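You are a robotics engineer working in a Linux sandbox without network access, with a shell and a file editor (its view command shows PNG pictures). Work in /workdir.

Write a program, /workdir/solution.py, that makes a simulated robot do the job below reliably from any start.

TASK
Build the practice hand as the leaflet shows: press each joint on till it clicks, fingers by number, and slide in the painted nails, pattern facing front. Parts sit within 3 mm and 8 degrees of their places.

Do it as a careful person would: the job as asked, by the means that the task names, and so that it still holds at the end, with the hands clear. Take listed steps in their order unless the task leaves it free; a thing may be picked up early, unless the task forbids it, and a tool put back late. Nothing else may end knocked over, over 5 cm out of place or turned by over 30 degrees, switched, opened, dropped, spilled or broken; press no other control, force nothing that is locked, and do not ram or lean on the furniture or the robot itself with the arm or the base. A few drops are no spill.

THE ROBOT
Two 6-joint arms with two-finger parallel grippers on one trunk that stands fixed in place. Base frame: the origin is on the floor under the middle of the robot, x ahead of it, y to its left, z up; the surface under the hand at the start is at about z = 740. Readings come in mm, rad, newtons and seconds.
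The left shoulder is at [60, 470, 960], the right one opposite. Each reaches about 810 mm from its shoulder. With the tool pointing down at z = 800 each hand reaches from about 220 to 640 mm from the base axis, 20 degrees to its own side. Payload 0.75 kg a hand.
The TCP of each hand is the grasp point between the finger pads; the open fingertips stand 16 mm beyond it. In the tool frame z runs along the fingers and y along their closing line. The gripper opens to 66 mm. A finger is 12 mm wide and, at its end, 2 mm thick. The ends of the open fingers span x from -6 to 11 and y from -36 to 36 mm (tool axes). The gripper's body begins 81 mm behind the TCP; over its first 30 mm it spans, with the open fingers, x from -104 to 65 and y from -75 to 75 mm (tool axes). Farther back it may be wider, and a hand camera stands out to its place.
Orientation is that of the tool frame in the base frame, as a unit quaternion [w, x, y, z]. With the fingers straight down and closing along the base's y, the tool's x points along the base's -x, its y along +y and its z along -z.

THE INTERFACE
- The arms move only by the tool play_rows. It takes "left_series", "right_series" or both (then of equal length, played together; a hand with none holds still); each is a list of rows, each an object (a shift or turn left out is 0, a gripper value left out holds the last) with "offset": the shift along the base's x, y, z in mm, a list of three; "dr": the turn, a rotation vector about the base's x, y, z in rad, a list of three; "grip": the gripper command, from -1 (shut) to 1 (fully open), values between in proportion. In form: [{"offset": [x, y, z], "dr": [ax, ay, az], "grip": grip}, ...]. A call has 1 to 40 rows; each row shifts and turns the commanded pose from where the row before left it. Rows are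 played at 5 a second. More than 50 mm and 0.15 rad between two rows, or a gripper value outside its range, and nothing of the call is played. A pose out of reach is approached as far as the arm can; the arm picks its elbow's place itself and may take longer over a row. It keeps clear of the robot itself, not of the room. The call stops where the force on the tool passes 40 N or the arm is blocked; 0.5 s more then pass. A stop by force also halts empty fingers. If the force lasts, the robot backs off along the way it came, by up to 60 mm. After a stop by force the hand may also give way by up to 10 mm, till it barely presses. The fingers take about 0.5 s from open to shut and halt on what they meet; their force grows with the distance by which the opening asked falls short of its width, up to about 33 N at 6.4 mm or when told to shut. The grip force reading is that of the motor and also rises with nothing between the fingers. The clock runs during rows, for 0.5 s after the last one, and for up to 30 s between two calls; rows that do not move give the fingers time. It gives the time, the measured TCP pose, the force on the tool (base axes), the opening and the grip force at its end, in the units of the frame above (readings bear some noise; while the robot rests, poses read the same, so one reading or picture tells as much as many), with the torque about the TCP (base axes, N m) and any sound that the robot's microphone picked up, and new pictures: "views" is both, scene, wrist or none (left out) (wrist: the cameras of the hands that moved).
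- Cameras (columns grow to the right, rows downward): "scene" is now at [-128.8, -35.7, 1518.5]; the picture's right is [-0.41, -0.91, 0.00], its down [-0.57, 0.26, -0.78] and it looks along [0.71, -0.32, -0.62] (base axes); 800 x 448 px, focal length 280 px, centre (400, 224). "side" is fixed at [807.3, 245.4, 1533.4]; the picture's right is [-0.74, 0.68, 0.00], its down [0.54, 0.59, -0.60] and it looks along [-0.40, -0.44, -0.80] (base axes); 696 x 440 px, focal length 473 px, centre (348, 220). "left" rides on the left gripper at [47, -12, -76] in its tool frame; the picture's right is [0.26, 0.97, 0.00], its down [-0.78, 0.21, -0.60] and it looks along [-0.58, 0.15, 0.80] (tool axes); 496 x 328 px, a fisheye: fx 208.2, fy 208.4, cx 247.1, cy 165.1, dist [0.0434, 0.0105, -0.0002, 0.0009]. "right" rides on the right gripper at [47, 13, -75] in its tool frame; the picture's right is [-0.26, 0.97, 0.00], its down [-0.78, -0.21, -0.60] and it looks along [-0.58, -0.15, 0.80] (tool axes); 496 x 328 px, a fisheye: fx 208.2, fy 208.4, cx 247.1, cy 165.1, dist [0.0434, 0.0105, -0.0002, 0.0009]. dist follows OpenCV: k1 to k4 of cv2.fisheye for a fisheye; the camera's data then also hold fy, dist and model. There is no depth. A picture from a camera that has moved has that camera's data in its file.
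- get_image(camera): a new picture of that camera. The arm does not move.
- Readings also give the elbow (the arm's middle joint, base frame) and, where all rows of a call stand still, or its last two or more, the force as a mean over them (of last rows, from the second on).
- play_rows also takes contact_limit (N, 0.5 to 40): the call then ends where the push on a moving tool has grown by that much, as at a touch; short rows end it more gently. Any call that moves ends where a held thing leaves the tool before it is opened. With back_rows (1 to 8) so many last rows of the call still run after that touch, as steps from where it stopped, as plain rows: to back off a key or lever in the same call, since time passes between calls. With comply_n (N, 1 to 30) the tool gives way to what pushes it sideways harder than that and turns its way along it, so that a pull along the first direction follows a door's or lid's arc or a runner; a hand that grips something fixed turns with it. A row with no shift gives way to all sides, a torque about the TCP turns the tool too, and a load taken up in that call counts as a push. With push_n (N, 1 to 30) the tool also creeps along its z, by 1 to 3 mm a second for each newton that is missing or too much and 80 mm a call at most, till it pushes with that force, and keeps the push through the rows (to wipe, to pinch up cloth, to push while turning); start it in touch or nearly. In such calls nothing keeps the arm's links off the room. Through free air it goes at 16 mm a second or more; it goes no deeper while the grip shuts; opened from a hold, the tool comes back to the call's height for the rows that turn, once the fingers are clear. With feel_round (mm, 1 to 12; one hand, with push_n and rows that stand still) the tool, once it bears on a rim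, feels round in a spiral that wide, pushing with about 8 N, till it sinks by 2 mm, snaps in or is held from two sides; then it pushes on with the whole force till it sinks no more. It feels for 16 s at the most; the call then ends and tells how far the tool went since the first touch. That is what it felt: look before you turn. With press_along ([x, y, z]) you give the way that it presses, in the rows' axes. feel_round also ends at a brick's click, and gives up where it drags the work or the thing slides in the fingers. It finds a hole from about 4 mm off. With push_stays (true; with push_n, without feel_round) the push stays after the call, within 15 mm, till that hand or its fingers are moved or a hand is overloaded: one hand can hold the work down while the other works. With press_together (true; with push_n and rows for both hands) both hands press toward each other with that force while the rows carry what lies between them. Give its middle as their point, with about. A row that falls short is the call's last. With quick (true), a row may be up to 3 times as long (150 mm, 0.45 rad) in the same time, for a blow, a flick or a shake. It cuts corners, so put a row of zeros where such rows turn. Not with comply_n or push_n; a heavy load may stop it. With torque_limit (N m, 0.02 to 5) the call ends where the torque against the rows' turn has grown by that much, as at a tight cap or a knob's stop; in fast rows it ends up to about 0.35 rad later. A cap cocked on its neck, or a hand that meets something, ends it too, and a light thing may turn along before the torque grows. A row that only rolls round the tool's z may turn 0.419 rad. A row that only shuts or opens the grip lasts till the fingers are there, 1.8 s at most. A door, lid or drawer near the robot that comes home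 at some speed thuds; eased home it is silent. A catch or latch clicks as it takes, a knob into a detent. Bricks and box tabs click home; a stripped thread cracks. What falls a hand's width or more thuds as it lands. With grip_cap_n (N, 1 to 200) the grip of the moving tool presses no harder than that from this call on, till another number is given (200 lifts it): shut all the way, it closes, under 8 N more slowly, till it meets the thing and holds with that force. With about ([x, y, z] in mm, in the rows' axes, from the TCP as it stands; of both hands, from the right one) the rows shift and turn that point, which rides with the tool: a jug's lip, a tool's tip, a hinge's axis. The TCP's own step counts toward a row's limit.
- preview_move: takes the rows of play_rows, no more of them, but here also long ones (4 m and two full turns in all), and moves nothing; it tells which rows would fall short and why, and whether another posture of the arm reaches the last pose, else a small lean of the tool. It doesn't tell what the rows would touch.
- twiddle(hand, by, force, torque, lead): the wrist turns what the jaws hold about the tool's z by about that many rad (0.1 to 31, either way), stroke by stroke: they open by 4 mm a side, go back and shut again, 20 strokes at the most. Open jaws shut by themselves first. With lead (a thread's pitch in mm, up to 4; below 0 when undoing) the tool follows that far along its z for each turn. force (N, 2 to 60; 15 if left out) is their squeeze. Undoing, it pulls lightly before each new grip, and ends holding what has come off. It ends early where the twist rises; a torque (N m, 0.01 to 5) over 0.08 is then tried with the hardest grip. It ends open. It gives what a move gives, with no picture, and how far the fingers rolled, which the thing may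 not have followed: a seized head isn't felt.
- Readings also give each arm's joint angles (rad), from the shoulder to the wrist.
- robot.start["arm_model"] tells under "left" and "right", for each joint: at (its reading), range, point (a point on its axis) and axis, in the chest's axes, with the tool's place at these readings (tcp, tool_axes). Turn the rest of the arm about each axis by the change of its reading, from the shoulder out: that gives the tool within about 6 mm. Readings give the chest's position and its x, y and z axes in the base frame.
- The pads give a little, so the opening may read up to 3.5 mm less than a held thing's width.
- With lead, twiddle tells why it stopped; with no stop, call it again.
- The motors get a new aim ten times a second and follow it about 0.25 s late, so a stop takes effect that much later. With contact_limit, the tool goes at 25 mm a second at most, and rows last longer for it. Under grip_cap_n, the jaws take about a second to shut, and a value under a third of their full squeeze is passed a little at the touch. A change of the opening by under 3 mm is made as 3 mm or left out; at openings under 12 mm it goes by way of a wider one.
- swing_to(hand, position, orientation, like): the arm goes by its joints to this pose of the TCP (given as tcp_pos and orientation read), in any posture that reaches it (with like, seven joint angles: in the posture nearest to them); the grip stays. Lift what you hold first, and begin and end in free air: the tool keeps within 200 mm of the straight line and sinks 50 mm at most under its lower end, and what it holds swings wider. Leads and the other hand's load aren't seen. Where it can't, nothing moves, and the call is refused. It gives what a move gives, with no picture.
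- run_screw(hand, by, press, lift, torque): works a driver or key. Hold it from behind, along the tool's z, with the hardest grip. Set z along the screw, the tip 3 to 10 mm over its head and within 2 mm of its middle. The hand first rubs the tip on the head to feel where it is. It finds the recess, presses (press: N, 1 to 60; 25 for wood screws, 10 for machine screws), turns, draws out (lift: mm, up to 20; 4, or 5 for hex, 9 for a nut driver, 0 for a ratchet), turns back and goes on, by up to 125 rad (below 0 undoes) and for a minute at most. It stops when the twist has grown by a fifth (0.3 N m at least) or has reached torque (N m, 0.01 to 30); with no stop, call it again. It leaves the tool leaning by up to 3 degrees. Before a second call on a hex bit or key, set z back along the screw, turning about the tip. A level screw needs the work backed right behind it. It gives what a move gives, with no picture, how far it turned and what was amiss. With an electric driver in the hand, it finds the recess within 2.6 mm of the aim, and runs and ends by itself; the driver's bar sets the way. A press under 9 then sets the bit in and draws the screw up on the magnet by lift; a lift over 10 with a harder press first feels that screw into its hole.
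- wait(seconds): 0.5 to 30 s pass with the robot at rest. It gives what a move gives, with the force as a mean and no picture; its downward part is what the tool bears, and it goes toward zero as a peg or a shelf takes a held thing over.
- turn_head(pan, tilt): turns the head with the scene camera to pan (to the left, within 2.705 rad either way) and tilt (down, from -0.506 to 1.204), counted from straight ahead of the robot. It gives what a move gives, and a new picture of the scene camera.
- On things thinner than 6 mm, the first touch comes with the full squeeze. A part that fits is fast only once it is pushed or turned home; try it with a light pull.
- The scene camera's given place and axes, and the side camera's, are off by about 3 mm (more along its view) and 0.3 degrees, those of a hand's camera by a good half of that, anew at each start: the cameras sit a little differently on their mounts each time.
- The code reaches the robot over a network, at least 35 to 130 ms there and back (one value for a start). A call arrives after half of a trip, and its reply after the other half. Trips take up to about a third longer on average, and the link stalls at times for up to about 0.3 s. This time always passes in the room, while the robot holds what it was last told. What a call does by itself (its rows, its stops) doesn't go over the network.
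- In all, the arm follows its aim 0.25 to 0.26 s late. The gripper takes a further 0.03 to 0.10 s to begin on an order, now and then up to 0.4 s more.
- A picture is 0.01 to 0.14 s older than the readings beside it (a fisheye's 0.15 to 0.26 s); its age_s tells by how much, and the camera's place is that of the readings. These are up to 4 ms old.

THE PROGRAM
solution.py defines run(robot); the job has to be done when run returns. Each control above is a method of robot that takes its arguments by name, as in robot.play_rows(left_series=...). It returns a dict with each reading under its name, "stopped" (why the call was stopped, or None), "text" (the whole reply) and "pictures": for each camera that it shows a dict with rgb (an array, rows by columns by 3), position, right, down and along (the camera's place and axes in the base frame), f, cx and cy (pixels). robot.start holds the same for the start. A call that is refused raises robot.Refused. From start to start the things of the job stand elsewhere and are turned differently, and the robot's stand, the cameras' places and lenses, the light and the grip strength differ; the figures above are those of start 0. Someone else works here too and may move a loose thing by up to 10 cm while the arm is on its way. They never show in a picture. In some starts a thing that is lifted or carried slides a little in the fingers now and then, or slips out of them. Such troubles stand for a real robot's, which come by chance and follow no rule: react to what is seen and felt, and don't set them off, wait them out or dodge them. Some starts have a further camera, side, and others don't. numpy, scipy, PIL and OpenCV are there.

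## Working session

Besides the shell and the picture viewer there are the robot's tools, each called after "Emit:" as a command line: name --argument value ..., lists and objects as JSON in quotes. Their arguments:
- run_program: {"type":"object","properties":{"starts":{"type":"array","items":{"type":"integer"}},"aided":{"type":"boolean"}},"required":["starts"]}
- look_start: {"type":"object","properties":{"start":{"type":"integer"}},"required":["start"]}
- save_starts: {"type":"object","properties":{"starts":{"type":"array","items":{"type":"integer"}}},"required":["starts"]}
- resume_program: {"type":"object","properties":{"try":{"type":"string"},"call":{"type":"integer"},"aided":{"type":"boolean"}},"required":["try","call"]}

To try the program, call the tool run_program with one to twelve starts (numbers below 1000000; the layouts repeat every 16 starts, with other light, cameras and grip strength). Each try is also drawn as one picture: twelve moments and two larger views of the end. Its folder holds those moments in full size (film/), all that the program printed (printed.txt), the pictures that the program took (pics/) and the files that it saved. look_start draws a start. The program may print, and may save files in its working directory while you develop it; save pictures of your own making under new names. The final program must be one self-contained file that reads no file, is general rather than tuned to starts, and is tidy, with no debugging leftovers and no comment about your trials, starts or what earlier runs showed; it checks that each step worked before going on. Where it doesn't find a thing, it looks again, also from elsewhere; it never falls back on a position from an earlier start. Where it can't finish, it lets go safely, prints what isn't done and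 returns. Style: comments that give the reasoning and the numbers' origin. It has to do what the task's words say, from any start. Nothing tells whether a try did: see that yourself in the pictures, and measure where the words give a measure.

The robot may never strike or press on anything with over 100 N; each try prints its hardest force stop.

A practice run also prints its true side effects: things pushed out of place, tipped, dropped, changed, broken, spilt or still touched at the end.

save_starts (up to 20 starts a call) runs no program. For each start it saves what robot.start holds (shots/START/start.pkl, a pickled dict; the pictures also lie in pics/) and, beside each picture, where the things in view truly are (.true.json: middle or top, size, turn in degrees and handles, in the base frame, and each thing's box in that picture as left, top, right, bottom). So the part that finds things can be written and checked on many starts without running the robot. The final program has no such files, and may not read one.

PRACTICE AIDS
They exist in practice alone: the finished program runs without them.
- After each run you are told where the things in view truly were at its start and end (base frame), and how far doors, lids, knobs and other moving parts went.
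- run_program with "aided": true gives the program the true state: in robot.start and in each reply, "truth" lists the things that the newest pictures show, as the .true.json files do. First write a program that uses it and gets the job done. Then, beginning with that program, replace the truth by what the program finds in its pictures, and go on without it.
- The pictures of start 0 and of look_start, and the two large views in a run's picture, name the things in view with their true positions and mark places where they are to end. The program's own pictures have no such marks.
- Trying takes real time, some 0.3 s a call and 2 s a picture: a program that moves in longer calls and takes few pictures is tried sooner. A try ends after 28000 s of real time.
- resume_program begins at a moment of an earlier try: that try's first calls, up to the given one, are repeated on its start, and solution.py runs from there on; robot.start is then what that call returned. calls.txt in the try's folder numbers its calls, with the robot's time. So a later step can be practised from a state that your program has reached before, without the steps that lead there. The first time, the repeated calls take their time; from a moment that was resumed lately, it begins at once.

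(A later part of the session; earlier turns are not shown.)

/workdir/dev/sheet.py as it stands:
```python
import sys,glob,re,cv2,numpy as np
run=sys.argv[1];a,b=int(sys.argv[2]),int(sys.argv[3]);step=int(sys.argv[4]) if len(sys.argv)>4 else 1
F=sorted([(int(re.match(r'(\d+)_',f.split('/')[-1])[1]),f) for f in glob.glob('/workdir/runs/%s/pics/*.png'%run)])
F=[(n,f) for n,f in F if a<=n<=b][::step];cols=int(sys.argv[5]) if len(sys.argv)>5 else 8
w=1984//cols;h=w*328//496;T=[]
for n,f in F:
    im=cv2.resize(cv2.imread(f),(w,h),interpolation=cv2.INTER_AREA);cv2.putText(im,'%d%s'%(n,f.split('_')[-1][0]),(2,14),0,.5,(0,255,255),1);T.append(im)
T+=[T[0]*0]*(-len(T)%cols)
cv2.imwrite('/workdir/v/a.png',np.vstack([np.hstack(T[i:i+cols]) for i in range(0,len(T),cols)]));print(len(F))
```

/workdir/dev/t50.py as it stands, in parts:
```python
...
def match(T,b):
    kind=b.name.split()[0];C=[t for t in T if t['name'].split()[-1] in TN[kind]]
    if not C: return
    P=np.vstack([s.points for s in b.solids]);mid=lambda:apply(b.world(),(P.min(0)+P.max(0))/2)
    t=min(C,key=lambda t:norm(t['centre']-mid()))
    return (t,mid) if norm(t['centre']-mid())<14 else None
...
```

Emit:
run_program --starts '[112,113,114,115,116,117]' --aided false

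```text
start 112: the program ran to its end; ended at 2415 s after 1204 calls; force stops 0; side effects: none; picture: runs/074_start112/film.png
truly, at the start (base frame, mm): wrist cuff middle [501.0, 26.0, 759.0], turned 29.0 degrees; painted nail middle [605.0, -288.0, 769.0], turned -90.0 degrees; painted nail middle [605.0, -248.0, 769.0], turned -90.0 degrees; painted nail middle [605.0, -208.0, 769.0], turned -90.0 degrees; painted nail middle [605.0, -328.0, 769.0], turned -90.0 degrees; practice palm middle [588.0, 88.0, 795.0], turned -90.0 degrees; practice thumb middle [471.0, -427.0, 748.0], turned 135.0 degrees; practice fingertip middle [525.0, -183.0, 757.0], turned 160.0 degrees; practice finger middle [475.0, -208.0, 774.0], turned -90.0 degrees; practice fingertip middle [525.0, -239.0, 757.0], turned -41.0 degrees; practice finger middle [475.0, -368.0, 779.0], turned -90.0 degrees; practice fingertip middle [538.0, -288.0, 766.0], turned -90.0 degrees; practice finger middle [475.0, -248.0, 776.0], turned -90.0 degrees; practice fingertip middle [548.0, -344.0, 757.0], turned -176.0 degrees; practice finger middle [475.0, -288.0, 770.0], turned -90.0 degrees; practice fingertip middle [663.0, -341.0, 750.0], turned 109.0 degrees
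truly, at the end (base frame, mm): wrist cuff middle [541.0, -96.0, 777.0], turned -89.0 degrees; painted nail middle [538.0, -23.0, 902.0], turned -92.0 degrees; painted nail middle [537.0, -58.0, 951.0], turned -92.0 degrees; painted nail middle [537.0, -83.0, 960.0], turned -95.0 degrees; painted nail middle [537.0, -109.0, 955.0], turned -92.0 degrees; painted nail middle [538.0, -134.0, 942.0], turned -92.0 degrees; practice palm middle [541.0, -80.0, 835.0], turned -90.0 degrees; practice thumb middle [542.0, -23.0, 859.0], turned -90.0 degrees; practice fingertip middle [542.0, -23.0, 887.0], turned -91.0 degrees; practice finger middle [541.0, -58.0, 900.0], turned -90.0 degrees; practice fingertip middle [541.0, -58.0, 936.0], turned -93.0 degrees; practice finger middle [541.0, -83.0, 904.0], turned -92.0 degrees; practice fingertip middle [541.0, -83.0, 945.0], turned -93.0 degrees; practice finger middle [541.0, -109.0, 902.0], turned -91.0 degrees; practice fingertip middle [541.0, -109.0, 940.0], turned -92.0 degrees; practice finger middle [541.0, -134.0, 895.0], turned -91.0 degrees
Trouble: the tip did not go home
Trouble: the tip was in the jaws the wrong way
The hand is built.

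start 113: the program ran to its end; ended at 2152 s after 1096 calls; force stops 0; side effects: none; picture: runs/074_start113/film.png
truly, at the start (base frame, mm): wrist cuff middle [487.0, 82.0, 759.0], turned 69.0 degrees; painted nail middle [605.0, -238.0, 769.0], turned -90.0 degrees; painted nail middle [605.0, -318.0, 769.0], turned -90.0 degrees; painted nail middle [605.0, -198.0, 769.0], turned -90.0 degrees; painted nail middle [605.0, -158.0, 769.0], turned -90.0 degrees; painted nail middle [605.0, -278.0, 769.0], turned -90.0 degrees; practice palm middle [588.0, 138.0, 795.0], turned -90.0 degrees; practice thumb middle [401.0, -277.0, 748.0], turned 45.0 degrees; practice fingertip middle [563.0, -163.0, 757.0], turned -52.0 degrees; practice finger middle [475.0, -158.0, 774.0], turned -90.0 degrees; practice fingertip middle [566.0, -203.0, 757.0], turned 164.0 degrees; practice finger middle [475.0, -318.0, 779.0], turned -90.0 degrees; practice fingertip middle [518.0, -160.0, 757.0], turned -141.0 degrees; practice finger middle [475.0, -198.0, 776.0], turned -90.0 degrees; practice fingertip middle [488.0, -408.0, 749.0], turned 53.0 degrees; practice finger middle [475.0, -238.0, 770.0], turned -90.0 degrees
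truly, at the end (base frame, mm): wrist cuff middle [542.0, -49.0, 777.0], turned -89.0 degrees; painted nail middle [538.0, 25.0, 902.0], turned -90.0 degrees; painted nail middle [538.0, -11.0, 951.0], turned -90.0 degrees; painted nail middle [538.0, -37.0, 960.0], turned -92.0 degrees; painted nail middle [538.0, -62.0, 955.0], turned -90.0 degrees; painted nail middle [538.0, -87.0, 942.0], turned -91.0 degrees; practice palm middle [542.0, -33.0, 835.0], turned -90.0 degrees; practice thumb middle [542.0, 24.0, 859.0], turned -90.0 degrees; practice fingertip middle [542.0, 24.0, 887.0], turned -89.0 degrees; practice finger middle [542.0, -11.0, 900.0], turned -89.0 degrees; practice fingertip middle [542.0, -11.0, 936.0], turned -91.0 degrees; practice finger middle [542.0, -36.0, 904.0], turned -92.0 degrees; practice fingertip middle [542.0, -36.0, 945.0], turned -92.0 degrees; practice finger middle [542.0, -62.0, 902.0], turned -89.0 degrees; practice fingertip middle [542.0, -62.0, 940.0], turned -89.0 degrees; practice finger middle [542.0, -87.0, 895.0], turned -91.0 degrees
The hand is built.

start 114: the program ran to its end; ended at 2340 s after 1215 calls; force stops 0; side effects: none; picture: runs/074_start114/film.png
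truly, at the start (base frame, mm): wrist cuff middle [476.0, 90.0, 759.0], turned -68.0 degrees; painted nail middle [605.0, -238.0, 769.0], turned -90.0 degrees; painted nail middle [605.0, -318.0, 769.0], turned -90.0 degrees; painted nail middle [605.0, -198.0, 769.0], turned -90.0 degrees; painted nail middle [605.0, -158.0, 769.0], turned -90.0 degrees; painted nail middle [605.0, -278.0, 769.0], turned -90.0 degrees; practice palm middle [588.0, 138.0, 795.0], turned -90.0 degrees; practice thumb middle [412.0, -299.0, 748.0], turned 60.0 degrees; practice fingertip middle [557.0, -147.0, 757.0], turned -33.0 degrees; practice finger middle [475.0, -158.0, 774.0], turned -90.0 degrees; practice fingertip middle [590.0, 37.0, 757.0], turned 157.0 degrees; practice finger middle [475.0, -318.0, 779.0], turned -90.0 degrees; practice fingertip middle [550.0, -209.0, 757.0], turned -94.0 degrees; practice finger middle [475.0, -198.0, 776.0], turned -90.0 degrees; practice fingertip middle [696.0, -211.0, 749.0], turned 82.0 degrees; practice finger middle [475.0, -238.0, 770.0], turned -90.0 degrees
truly, at the end (base frame, mm): wrist cuff middle [548.0, -48.0, 777.0], turned -84.0 degrees; painted nail middle [537.0, 24.0, 902.0], turned -83.0 degrees; painted nail middle [540.0, -10.0, 951.0], turned -87.0 degrees; painted nail middle [543.0, -35.0, 960.0], turned -88.0 degrees; painted nail middle [546.0, -61.0, 955.0], turned -85.0 degrees; painted nail middle [548.0, -87.0, 942.0], turned -89.0 degrees; practice palm middle [547.0, -32.0, 835.0], turned -84.0 degrees; practice thumb middle [541.0, 25.0, 859.0], turned -84.0 degrees; practice fingertip middle [541.0, 25.0, 887.0], turned -84.0 degrees; practice finger middle [544.0, -10.0, 900.0], turned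 -84.0 degrees; practice fingertip middle [544.0, -10.0, 936.0], turned -89.0 degrees; practice finger middle [547.0, -35.0, 904.0], turned -85.0 degrees; practice fingertip middle [547.0, -35.0, 945.0], turned -87.0 degrees; practice finger middle [549.0, -61.0, 902.0], turned -84.0 degrees; practice fingertip middle [549.0, -61.0, 940.0], turned -85.0 degrees; practice finger middle [552.0, -86.0, 895.0], turned -87.0 degrees
Trouble: the tip is not where it was
Trouble: the tip is not where it was
The hand is built.

start 115: the program ran to its end; ended at 2430 s after 1268 calls; force stops 0; side effects: none; picture: runs/074_start115/film.png
truly, at the start (base frame, mm): wrist cuff middle [488.0, 122.0, 759.0], turned -90.0 degrees; painted nail middle [605.0, -198.0, 769.0], turned -90.0 degrees; painted nail middle [605.0, -158.0, 769.0], turned -90.0 degrees; practice palm middle [588.0, 138.0, 795.0], turned -90.0 degrees; practice thumb middle [470.0, -382.0, 748.0], turned -41.0 degrees; practice fingertip middle [498.0, 69.0, 757.0], turned 136.0 degrees; practice finger middle [475.0, -158.0, 774.0], turned -90.0 degrees; practice fingertip middle [521.0, -152.0, 757.0], turned 119.0 degrees; practice finger middle [475.0, -318.0, 779.0], turned -90.0 degrees; practice fingertip middle [573.0, -160.0, 757.0], turned 34.0 degrees; practice finger middle [475.0, -198.0, 776.0], turned -90.0 degrees; practice fingertip middle [681.0, -308.0, 749.0], turned -135.0 degrees; practice finger middle [475.0, -238.0, 770.0], turned -90.0 degrees; practice fingertip middle [644.0, -194.0, 757.0], turned -52.0 degrees; practice stand middle [543.0, -48.0, 778.0], turned -90.0 degrees; practice work board middle [543.0, -48.0, 753.0], turned -90.0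 degrees
truly, at the end (base frame, mm): wrist cuff middle [542.0, -49.0, 777.0], turned -89.0 degrees; painted nail middle [540.0, 24.0, 902.0], turned -89.0 degrees; painted nail middle [539.0, -11.0, 951.0], turned -91.0 degrees; painted nail middle [539.0, -36.0, 960.0], turned -94.0 degrees; painted nail middle [537.0, -61.0, 955.0], turned -92.0 degrees; painted nail middle [538.0, -87.0, 942.0], turned -92.0 degrees; practice palm middle [542.0, -33.0, 835.0], turned -91.0 degrees; practice thumb middle [543.0, 24.0, 859.0], turned -91.0 degrees; practice fingertip middle [543.0, 24.0, 887.0], turned -92.0 degrees; practice finger middle [543.0, -11.0, 900.0], turned -90.0 degrees; practice fingertip middle [543.0, -11.0, 936.0], turned -93.0 degrees; practice finger middle [542.0, -36.0, 904.0], turned -92.0 degrees; practice fingertip middle [542.0, -36.0, 945.0], turned -95.0 degrees; practice finger middle [542.0, -62.0, 902.0], turned -91.0 degrees; practice fingertip middle [542.0, -62.0, 940.0], turned -91.0 degrees; practice finger middle [542.0, -87.0, 895.0], turned -91.0 degrees
The hand is built.

start 116: the program ran to its end; ended at 1995 s after 1023 calls; force stops 0; side effects: none; picture: runs/074_start116/film.png
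truly, at the start (base frame, mm): wrist cuff middle [499.0, 63.0, 759.0], turned 17.0 degrees; painted nail middle [605.0, -238.0, 769.0], turned -90.0 degrees; painted nail middle [605.0, -318.0, 769.0], turned -90.0 degrees; painted nail middle [605.0, -198.0, 769.0], turned -90.0 degrees; painted nail middle [605.0, -158.0, 769.0], turned -90.0 degrees; painted nail middle [605.0, -278.0, 769.0], turned -90.0 degrees; practice palm middle [588.0, 138.0, 795.0], turned -90.0 degrees; practice thumb middle [377.0, -272.0, 748.0], turned -173.0 degrees; practice fingertip middle [538.0, -158.0, 766.0], turned -90.0 degrees; practice finger middle [475.0, -158.0, 774.0], turned -90.0 degrees; practice fingertip middle [573.0, -209.0, 757.0], turned -146.0 degrees; practice finger middle [458.0, -321.0, 756.0], turned -19.0 degrees; practice fingertip middle [538.0, -238.0, 766.0], turned -90.0 degrees; practice finger middle [475.0, -198.0, 776.0], turned -90.0 degrees; practice fingertip middle [678.0, -248.0, 749.0], turned 14.0 degrees; practice finger middle [475.0, -238.0, 770.0], turned -90.0 degrees
truly, at the end (base frame, mm): wrist cuff middle [544.0, -48.0, 777.0], turned -90.0 degrees; painted nail middle [539.0, 25.0, 902.0], turned -90.0 degrees; painted nail middle [539.0, -11.0, 951.0], turned -90.0 degrees; painted nail middle [539.0, -36.0, 960.0], turned -89.0 degrees; painted nail middle [540.0, -61.0, 955.0], turned -91.0 degrees; painted nail middle [540.0, -87.0, 942.0], turned -90.0 degrees; practice palm middle [543.0, -32.0, 835.0], turned -90.0 degrees; practice thumb middle [543.0, 25.0, 859.0], turned -89.0 degrees; practice fingertip middle [543.0, 25.0, 887.0], turned -88.0 degrees; practice finger middle [543.0, -10.0, 900.0], turned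 -89.0 degrees; practice fingertip middle [543.0, -10.0, 936.0], turned -91.0 degrees; practice finger middle [543.0, -35.0, 904.0], turned -88.0 degrees; practice fingertip middle [543.0, -35.0, 945.0], turned -88.0 degrees; practice finger middle [543.0, -61.0, 902.0], turned -91.0 degrees; practice fingertip middle [543.0, -61.0, 940.0], turned -92.0 degrees; practice finger middle [543.0, -86.0, 895.0], turned -91.0 degrees
The hand is built.

start 117: the program ran to its end; ended at 2624 s after 1342 calls; force stops 0; side effects: none; picture: runs/074_start117/film.png
truly, at the start (base frame, mm): wrist cuff middle [477.0, 77.0, 759.0], turned 119.0 degrees; painted nail middle [605.0, -158.0, 769.0], turned -90.0 degrees; painted nail middle [605.0, -278.0, 769.0], turned -90.0 degrees; practice palm middle [588.0, 138.0, 795.0], turned -90.0 degrees; practice thumb middle [409.0, -309.0, 748.0], turned 82.0 degrees; practice fingertip middle [633.0, -223.0, 757.0], turned -10.0 degrees; practice finger middle [475.0, -158.0, 774.0], turned -90.0 degrees; practice fingertip middle [572.0, -202.0, 757.0], turned -49.0 degrees; practice finger middle [475.0, -318.0, 779.0], turned -90.0 degrees; practice fingertip middle [538.0, -238.0, 766.0], turned -90.0 degrees; practice finger middle [475.0, -198.0, 776.0], turned -90.0 degrees; practice fingertip middle [513.0, -378.0, 749.0], turned -39.0 degrees; practice finger middle [475.0, -238.0, 770.0], turned -90.0 degrees; practice fingertip middle [553.0, -342.0, 757.0], turned 106.0 degrees; practice stand middle [543.0, -48.0, 778.0], turned -90.0 degrees; practice work board middle [543.0, -48.0, 753.0], turned -90.0 degrees
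truly, at the end (base frame, mm): wrist cuff middle [547.0, -43.0, 777.0], turned -82.0 degrees; painted nail middle [533.0, 29.0, 902.0], turned -84.0 degrees; painted nail middle [538.0, -5.0, 951.0], turned -85.0 degrees; painted nail middle [541.0, -31.0, 960.0], turned -88.0 degrees; painted nail middle [545.0, -56.0, 955.0], turned -84.0 degrees; painted nail middle [548.0, -82.0, 942.0], turned -82.0 degrees; practice palm middle [545.0, -27.0, 835.0], turned -83.0 degrees; practice thumb middle [538.0, 29.0, 859.0], turned -80.0 degrees; practice fingertip middle [537.0, 29.0, 887.0], turned -82.0 degrees; practice finger middle [542.0, -5.0, 900.0], turned -83.0 degrees; practice fingertip middle [542.0, -5.0, 936.0], turned -84.0 degrees; practice finger middle [545.0, -30.0, 904.0], turned -85.0 degrees; practice fingertip middle [545.0, -30.0, 945.0], turned -87.0 degrees; practice finger middle [548.0, -56.0, 902.0], turned -83.0 degrees; practice fingertip middle [548.0, -56.0, 940.0], turned -85.0 degrees; practice finger middle [552.0, -81.0, 895.0], turned -84.0 degrees
Trouble: the tip has slid through the jaws
Trouble: the tip is not in the jaws as it was
Trouble: the tip did not go home
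The hand is built.
```

View /workdir/runs/074_start117/film.png

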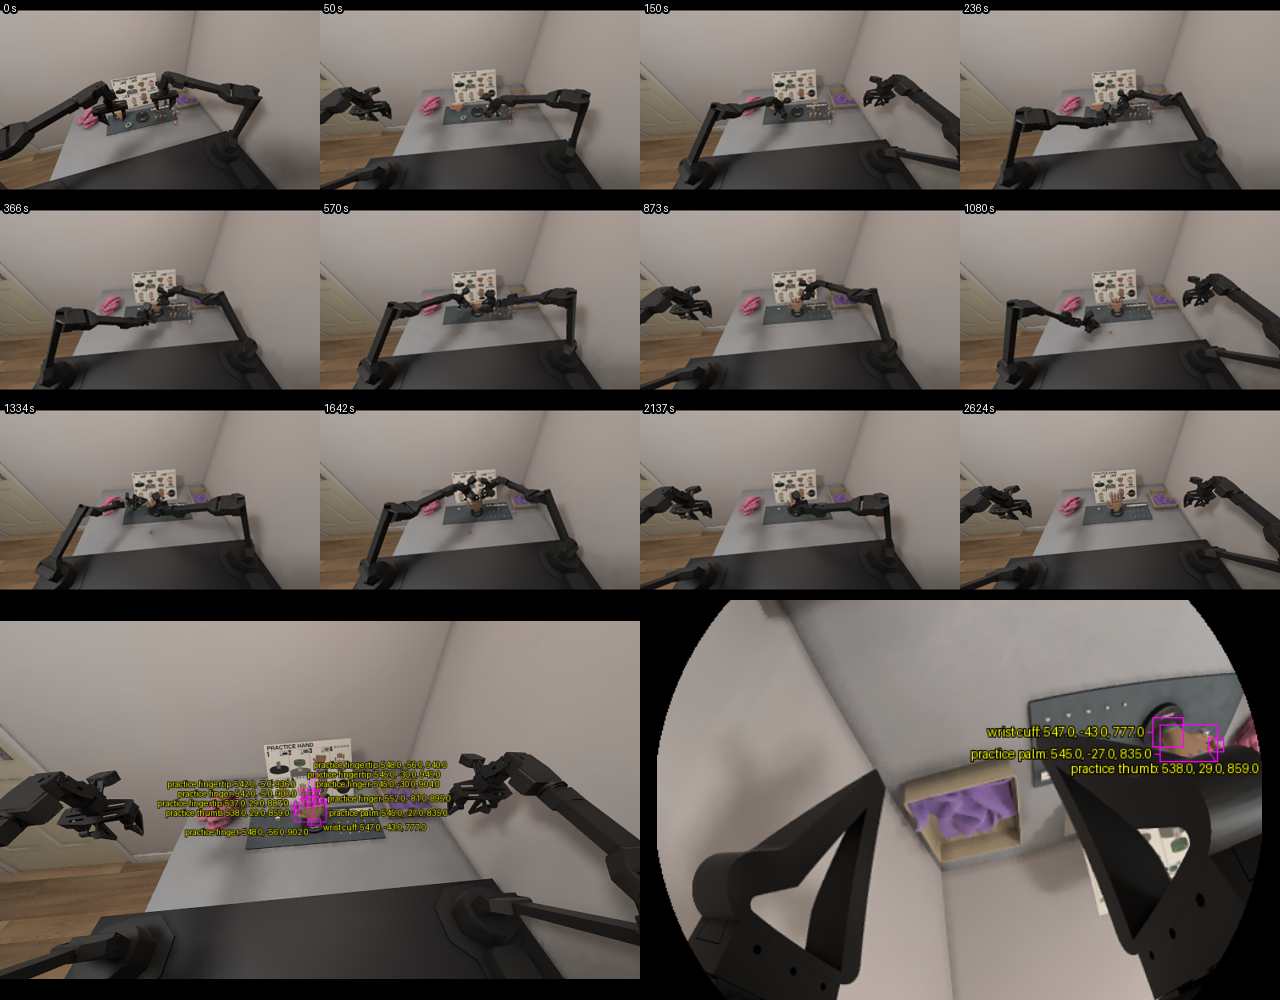

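```bash
cd /workdir; ls runs/074_start117 runs/074_start117/film; for s in 112 113 114 115 116 117; do echo == $s; grep -c "snap\|click" runs/074_start$s/calls.txt; done; head -5 runs/074_start117/calls.txt
```

```text
runs/074_start117:
calls.txt
film
film.png
pics
printed.txt
solution.py

runs/074_start117/film:
00_0s.png
01_50s.png
02_150s.png
03_236s.png
04_366s.png
05_570s.png
06_873s.png
07_1080s.png
08_1334s.png
09_1642s.png
10_2137s.png
11_2624s.png
== 112
0
== 113
0
== 114
0
== 115
0
== 116
0
== 117
0
1 3.2 s play_rows
2 6.6 s play_rows
3 7.8 s turn_head
4 11.8 s play_rows
5 12.6 s play_rows
```

```bash
cd /workdir; python - <<'EOF'
import glob,cv2,numpy as np,re
T=[]
for s in range(112,118):
    F=sorted([(int(re.match(r'(\d+)_',f.split('/')[-1])[1]),f) for f in glob.glob(f'runs/074_start{s}/pics/*.png')])
    f=[f for n,f in F if 'right' in f][-1];print(f,len(F))
    im=cv2.imread(f)[::-1,::-1];im=cv2.resize(im[60:260,140:360],None,fx=3,fy=3,interpolation=cv2.INTER_CUBIC);im=(255*(im/255)**.75).astype(np.uint8)
    cv2.putText(im,str(s),(5,25),0,.9,(0,255,255),2);T.append(im)
cv2.imwrite('v/a.png',np.vstack([np.hstack(T[:3]),np.hstack(T[3:])]))
EOF
```

```text
runs/074_start112/pics/1267_right.png 280
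runs/074_start113/pics/1157_right.png 262
runs/074_start114/pics/1278_right.png 292
runs/074_start115/pics/1332_right.png 294
runs/074_start116/pics/1083_right.png 244
runs/074_start117/pics/1407_right.png 303
```

View /workdir/v/a.png

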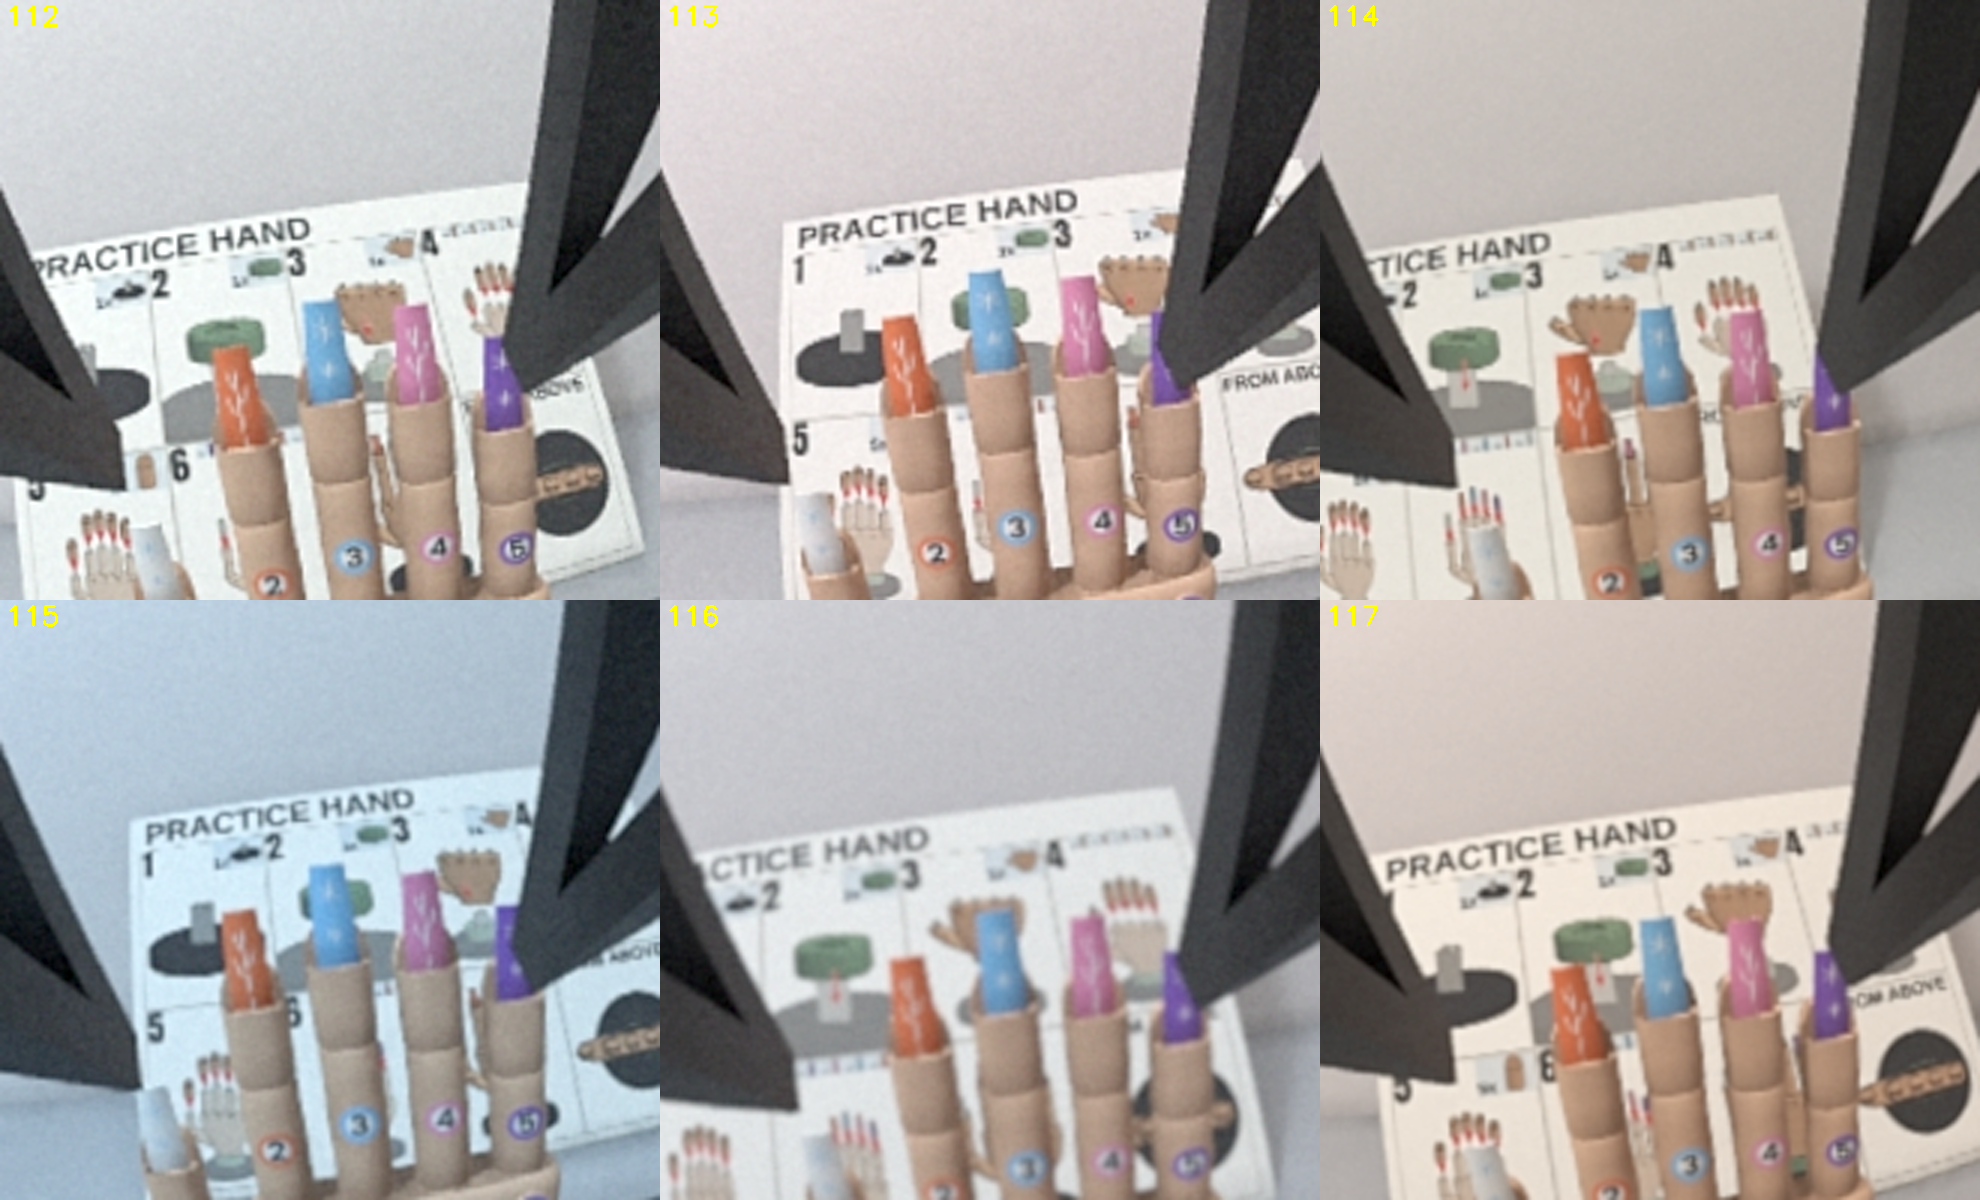

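```bash
cd /workdir; python dev/sheet.py 074_start117 560 1010 1 10; cp v/a.png v/b.png;  python dev/sheet.py 074_start112 480 960 1 10
```

```text
85
98
```

View /workdir/v/b.png

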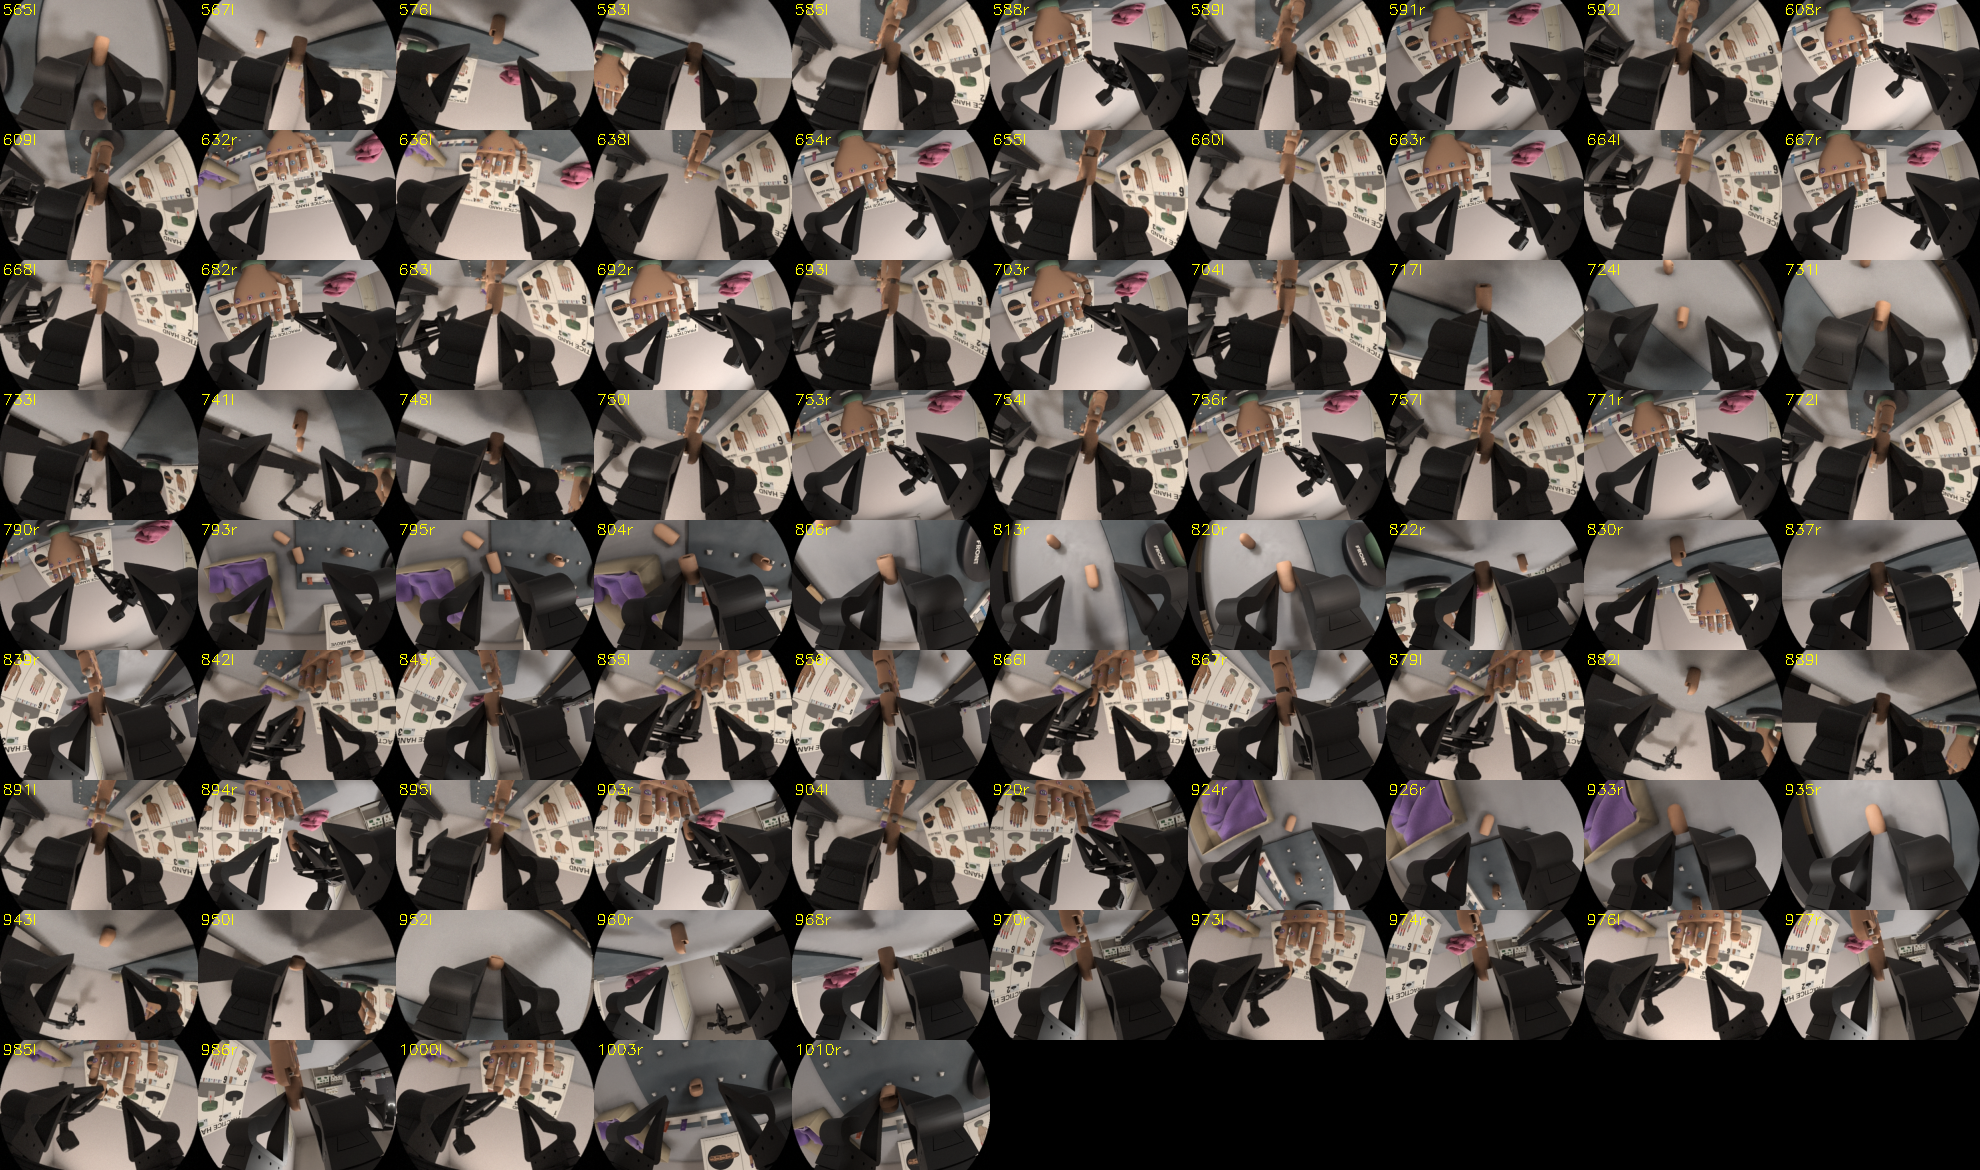

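View /workdir/v/a.png

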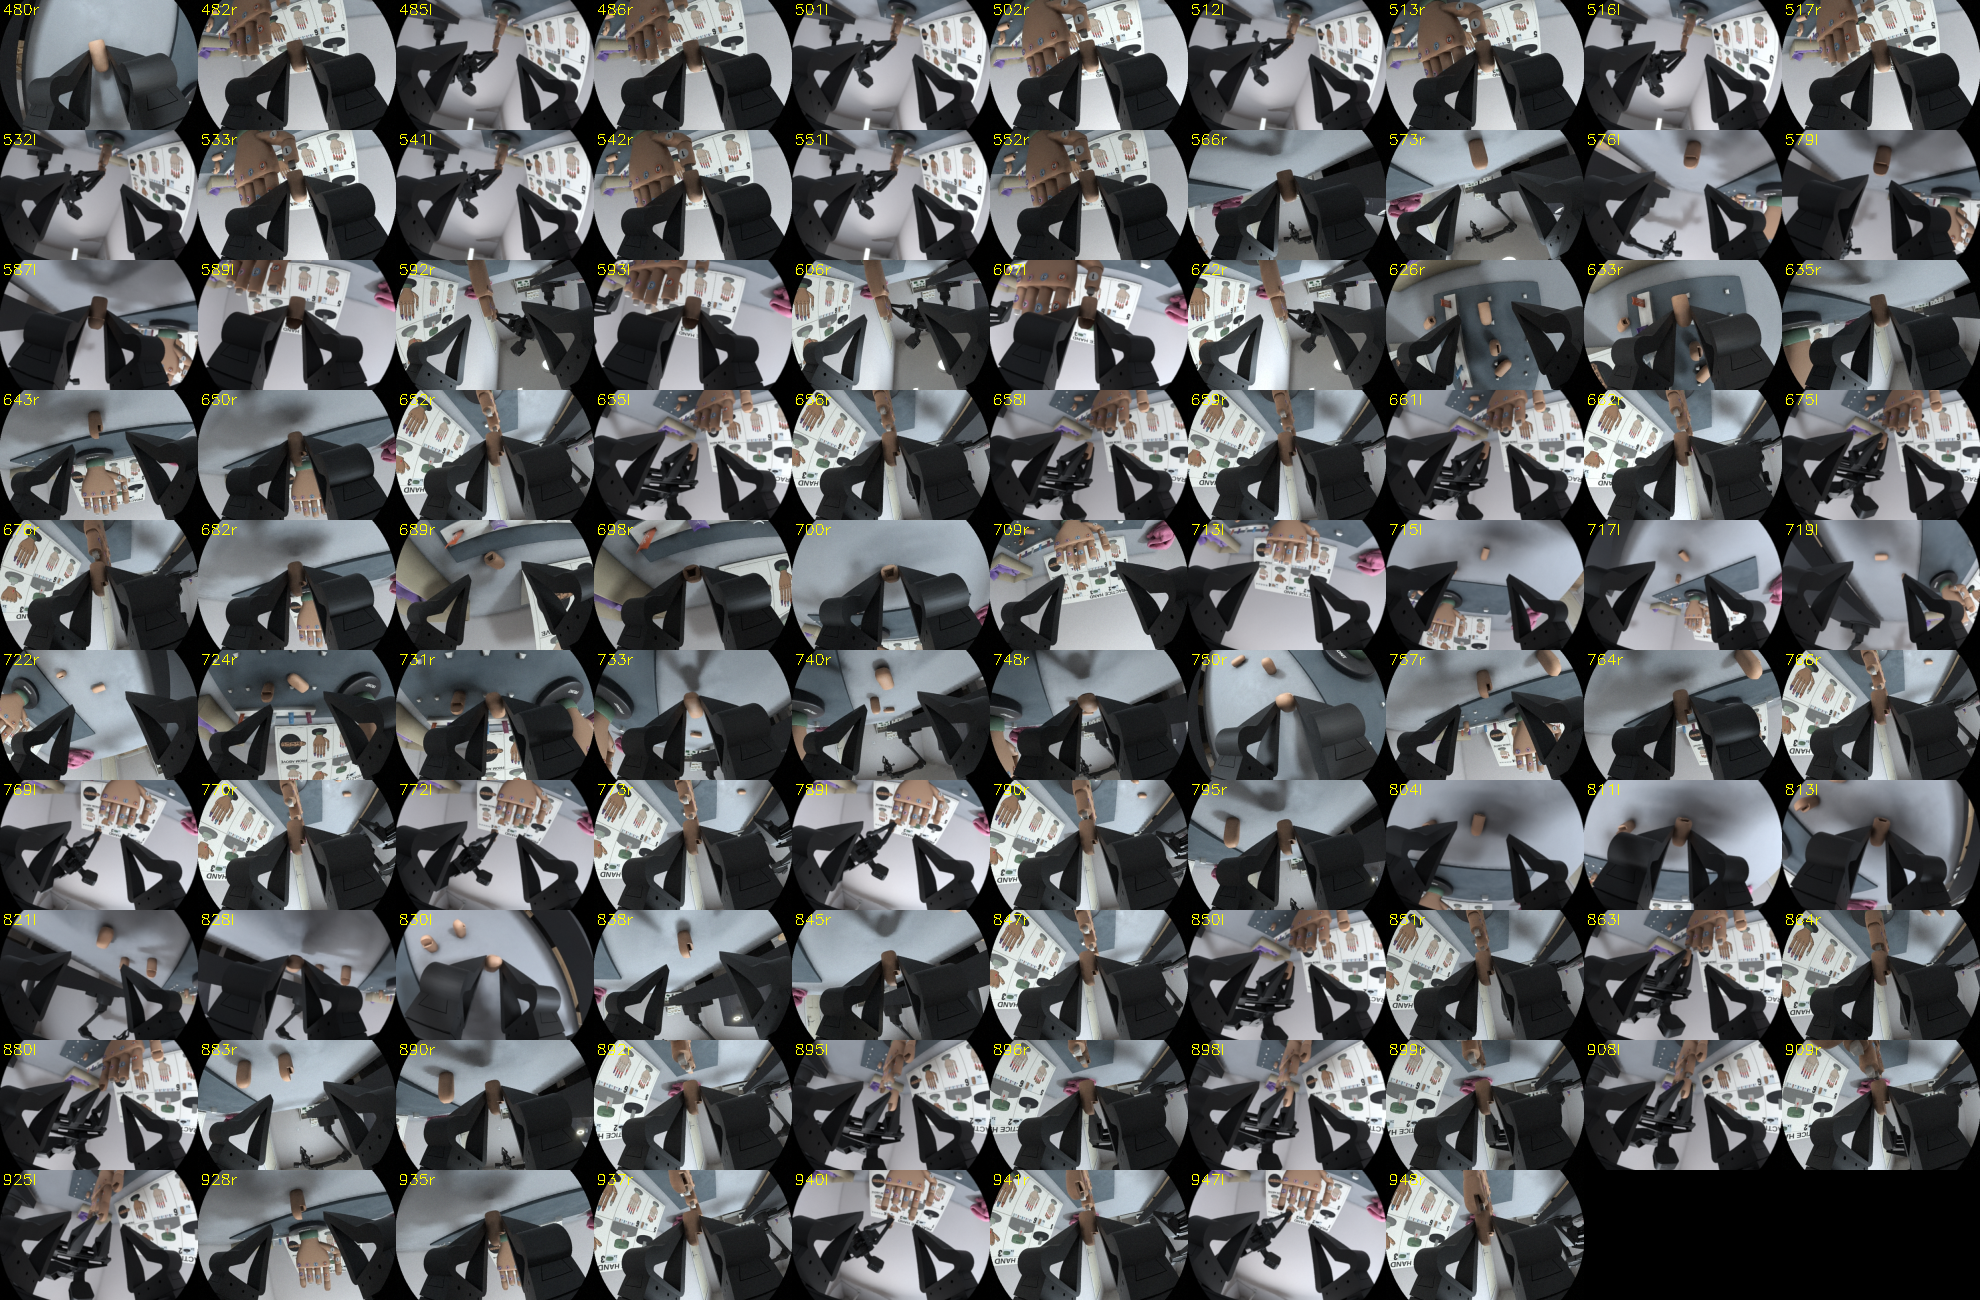

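```bash
cd /workdir; python - <<'EOF'
import glob,cv2,numpy as np,re
T=[]
for n in '608_right 609_left 632_right 636_left 654_right 655_left 663_right 664_left 682_right 683_left 692_right 693_left 703_right 704_left 771_right 790_right'.split():
    im=cv2.imread(f'runs/074_start117/pics/{n}.png')[::-1,::-1]
    box=(130,310,130,310) if 'right' in n else (140,320,160,340)
    im=cv2.resize(im[box[0]:box[1],box[2]:box[3]],None,fx=2.7,fy=2.7,interpolation=cv2.INTER_CUBIC);im=(255*(im/255)**.65).astype(np.uint8)
    cv2.putText(im,n,(5,25),0,.9,(0,255,255),2);T.append(im)
cv2.imwrite('v/a.png',np.vstack([np.hstack(T[i:i+4]) for i in range(0,16,4)]))
EOF
sed -n '560,680p' runs/074_start117/calls.txt | awk '{printf "%s:%s ",$1,$2}'
```

```text
560:1159.4 561:1161.0 562:1162.6 563:1164.2 564:1166.4 565:1168.0 566:1169.6 567:1171.2 568:1172.7 569:1174.1 570:1175.7 571:1178.7 572:1180.3 573:1182.3 574:1183.5 575:1184.6 576:1189.5 577:1192.9 578:1193.7 579:1197.8 580:1202.2 581:1203.0 582:1208.2 583:1209.0 584:1211.7 585:1213.3 586:1214.8 587:1216.2 588:1217.8 589:1222.5 590:1224.2 591:1225.7 592:1227.0 593:1229.0 594:1230.6 595:1232.2 596:1233.8 597:1235.4 598:1237.9 599:1238.7 600:1244.3 601:1246.0 602:1247.4 603:1252.1 604:1254.7 605:1255.5 606:1257.6 607:1262.2 608:1263.0 609:1263.8 610:1266.7 611:1267.5 612:1268.4 613:1270.0 614:1272.0 615:1273.3 616:1274.7 617:1276.1 618:1277.5 619:1278.9 620:1280.5 621:1282.1 622:1283.7 623:1285.1 624:1286.7 625:1288.3 626:1289.1 627:1290.0 628:1291.5 629:1293.1 630:1294.5 631:1295.9 632:1297.3 633:1298.7 634:1300.1 635:1301.5 636:1302.3 637:1303.1 638:1304.9 639:1306.5 640:1309.3 641:1310.9 642:1312.5 643:1314.1 644:1315.6 645:1317.2 646:1320.0 647:1320.8 648:1325.9 649:1330.4 650:1332.0 651:1333.8 652:1336.0 653:1337.8 654:1339.4 655:1341.3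 656:1342.5 657:1343.9 658:1351.1 659:1358.7 660:1359.5 661:1361.5 662:1363.3 663:1364.8 664:1366.4 665:1368.4 666:1374.4 667:1375.2 668:1377.9 669:1379.5 670:1380.9 671:1382.3 672:1383.9 673:1385.7 674:1386.5 675:1392.5 676:1393.3 677:1395.4 678:1397.0 679:1398.3 680:1399.9 
```

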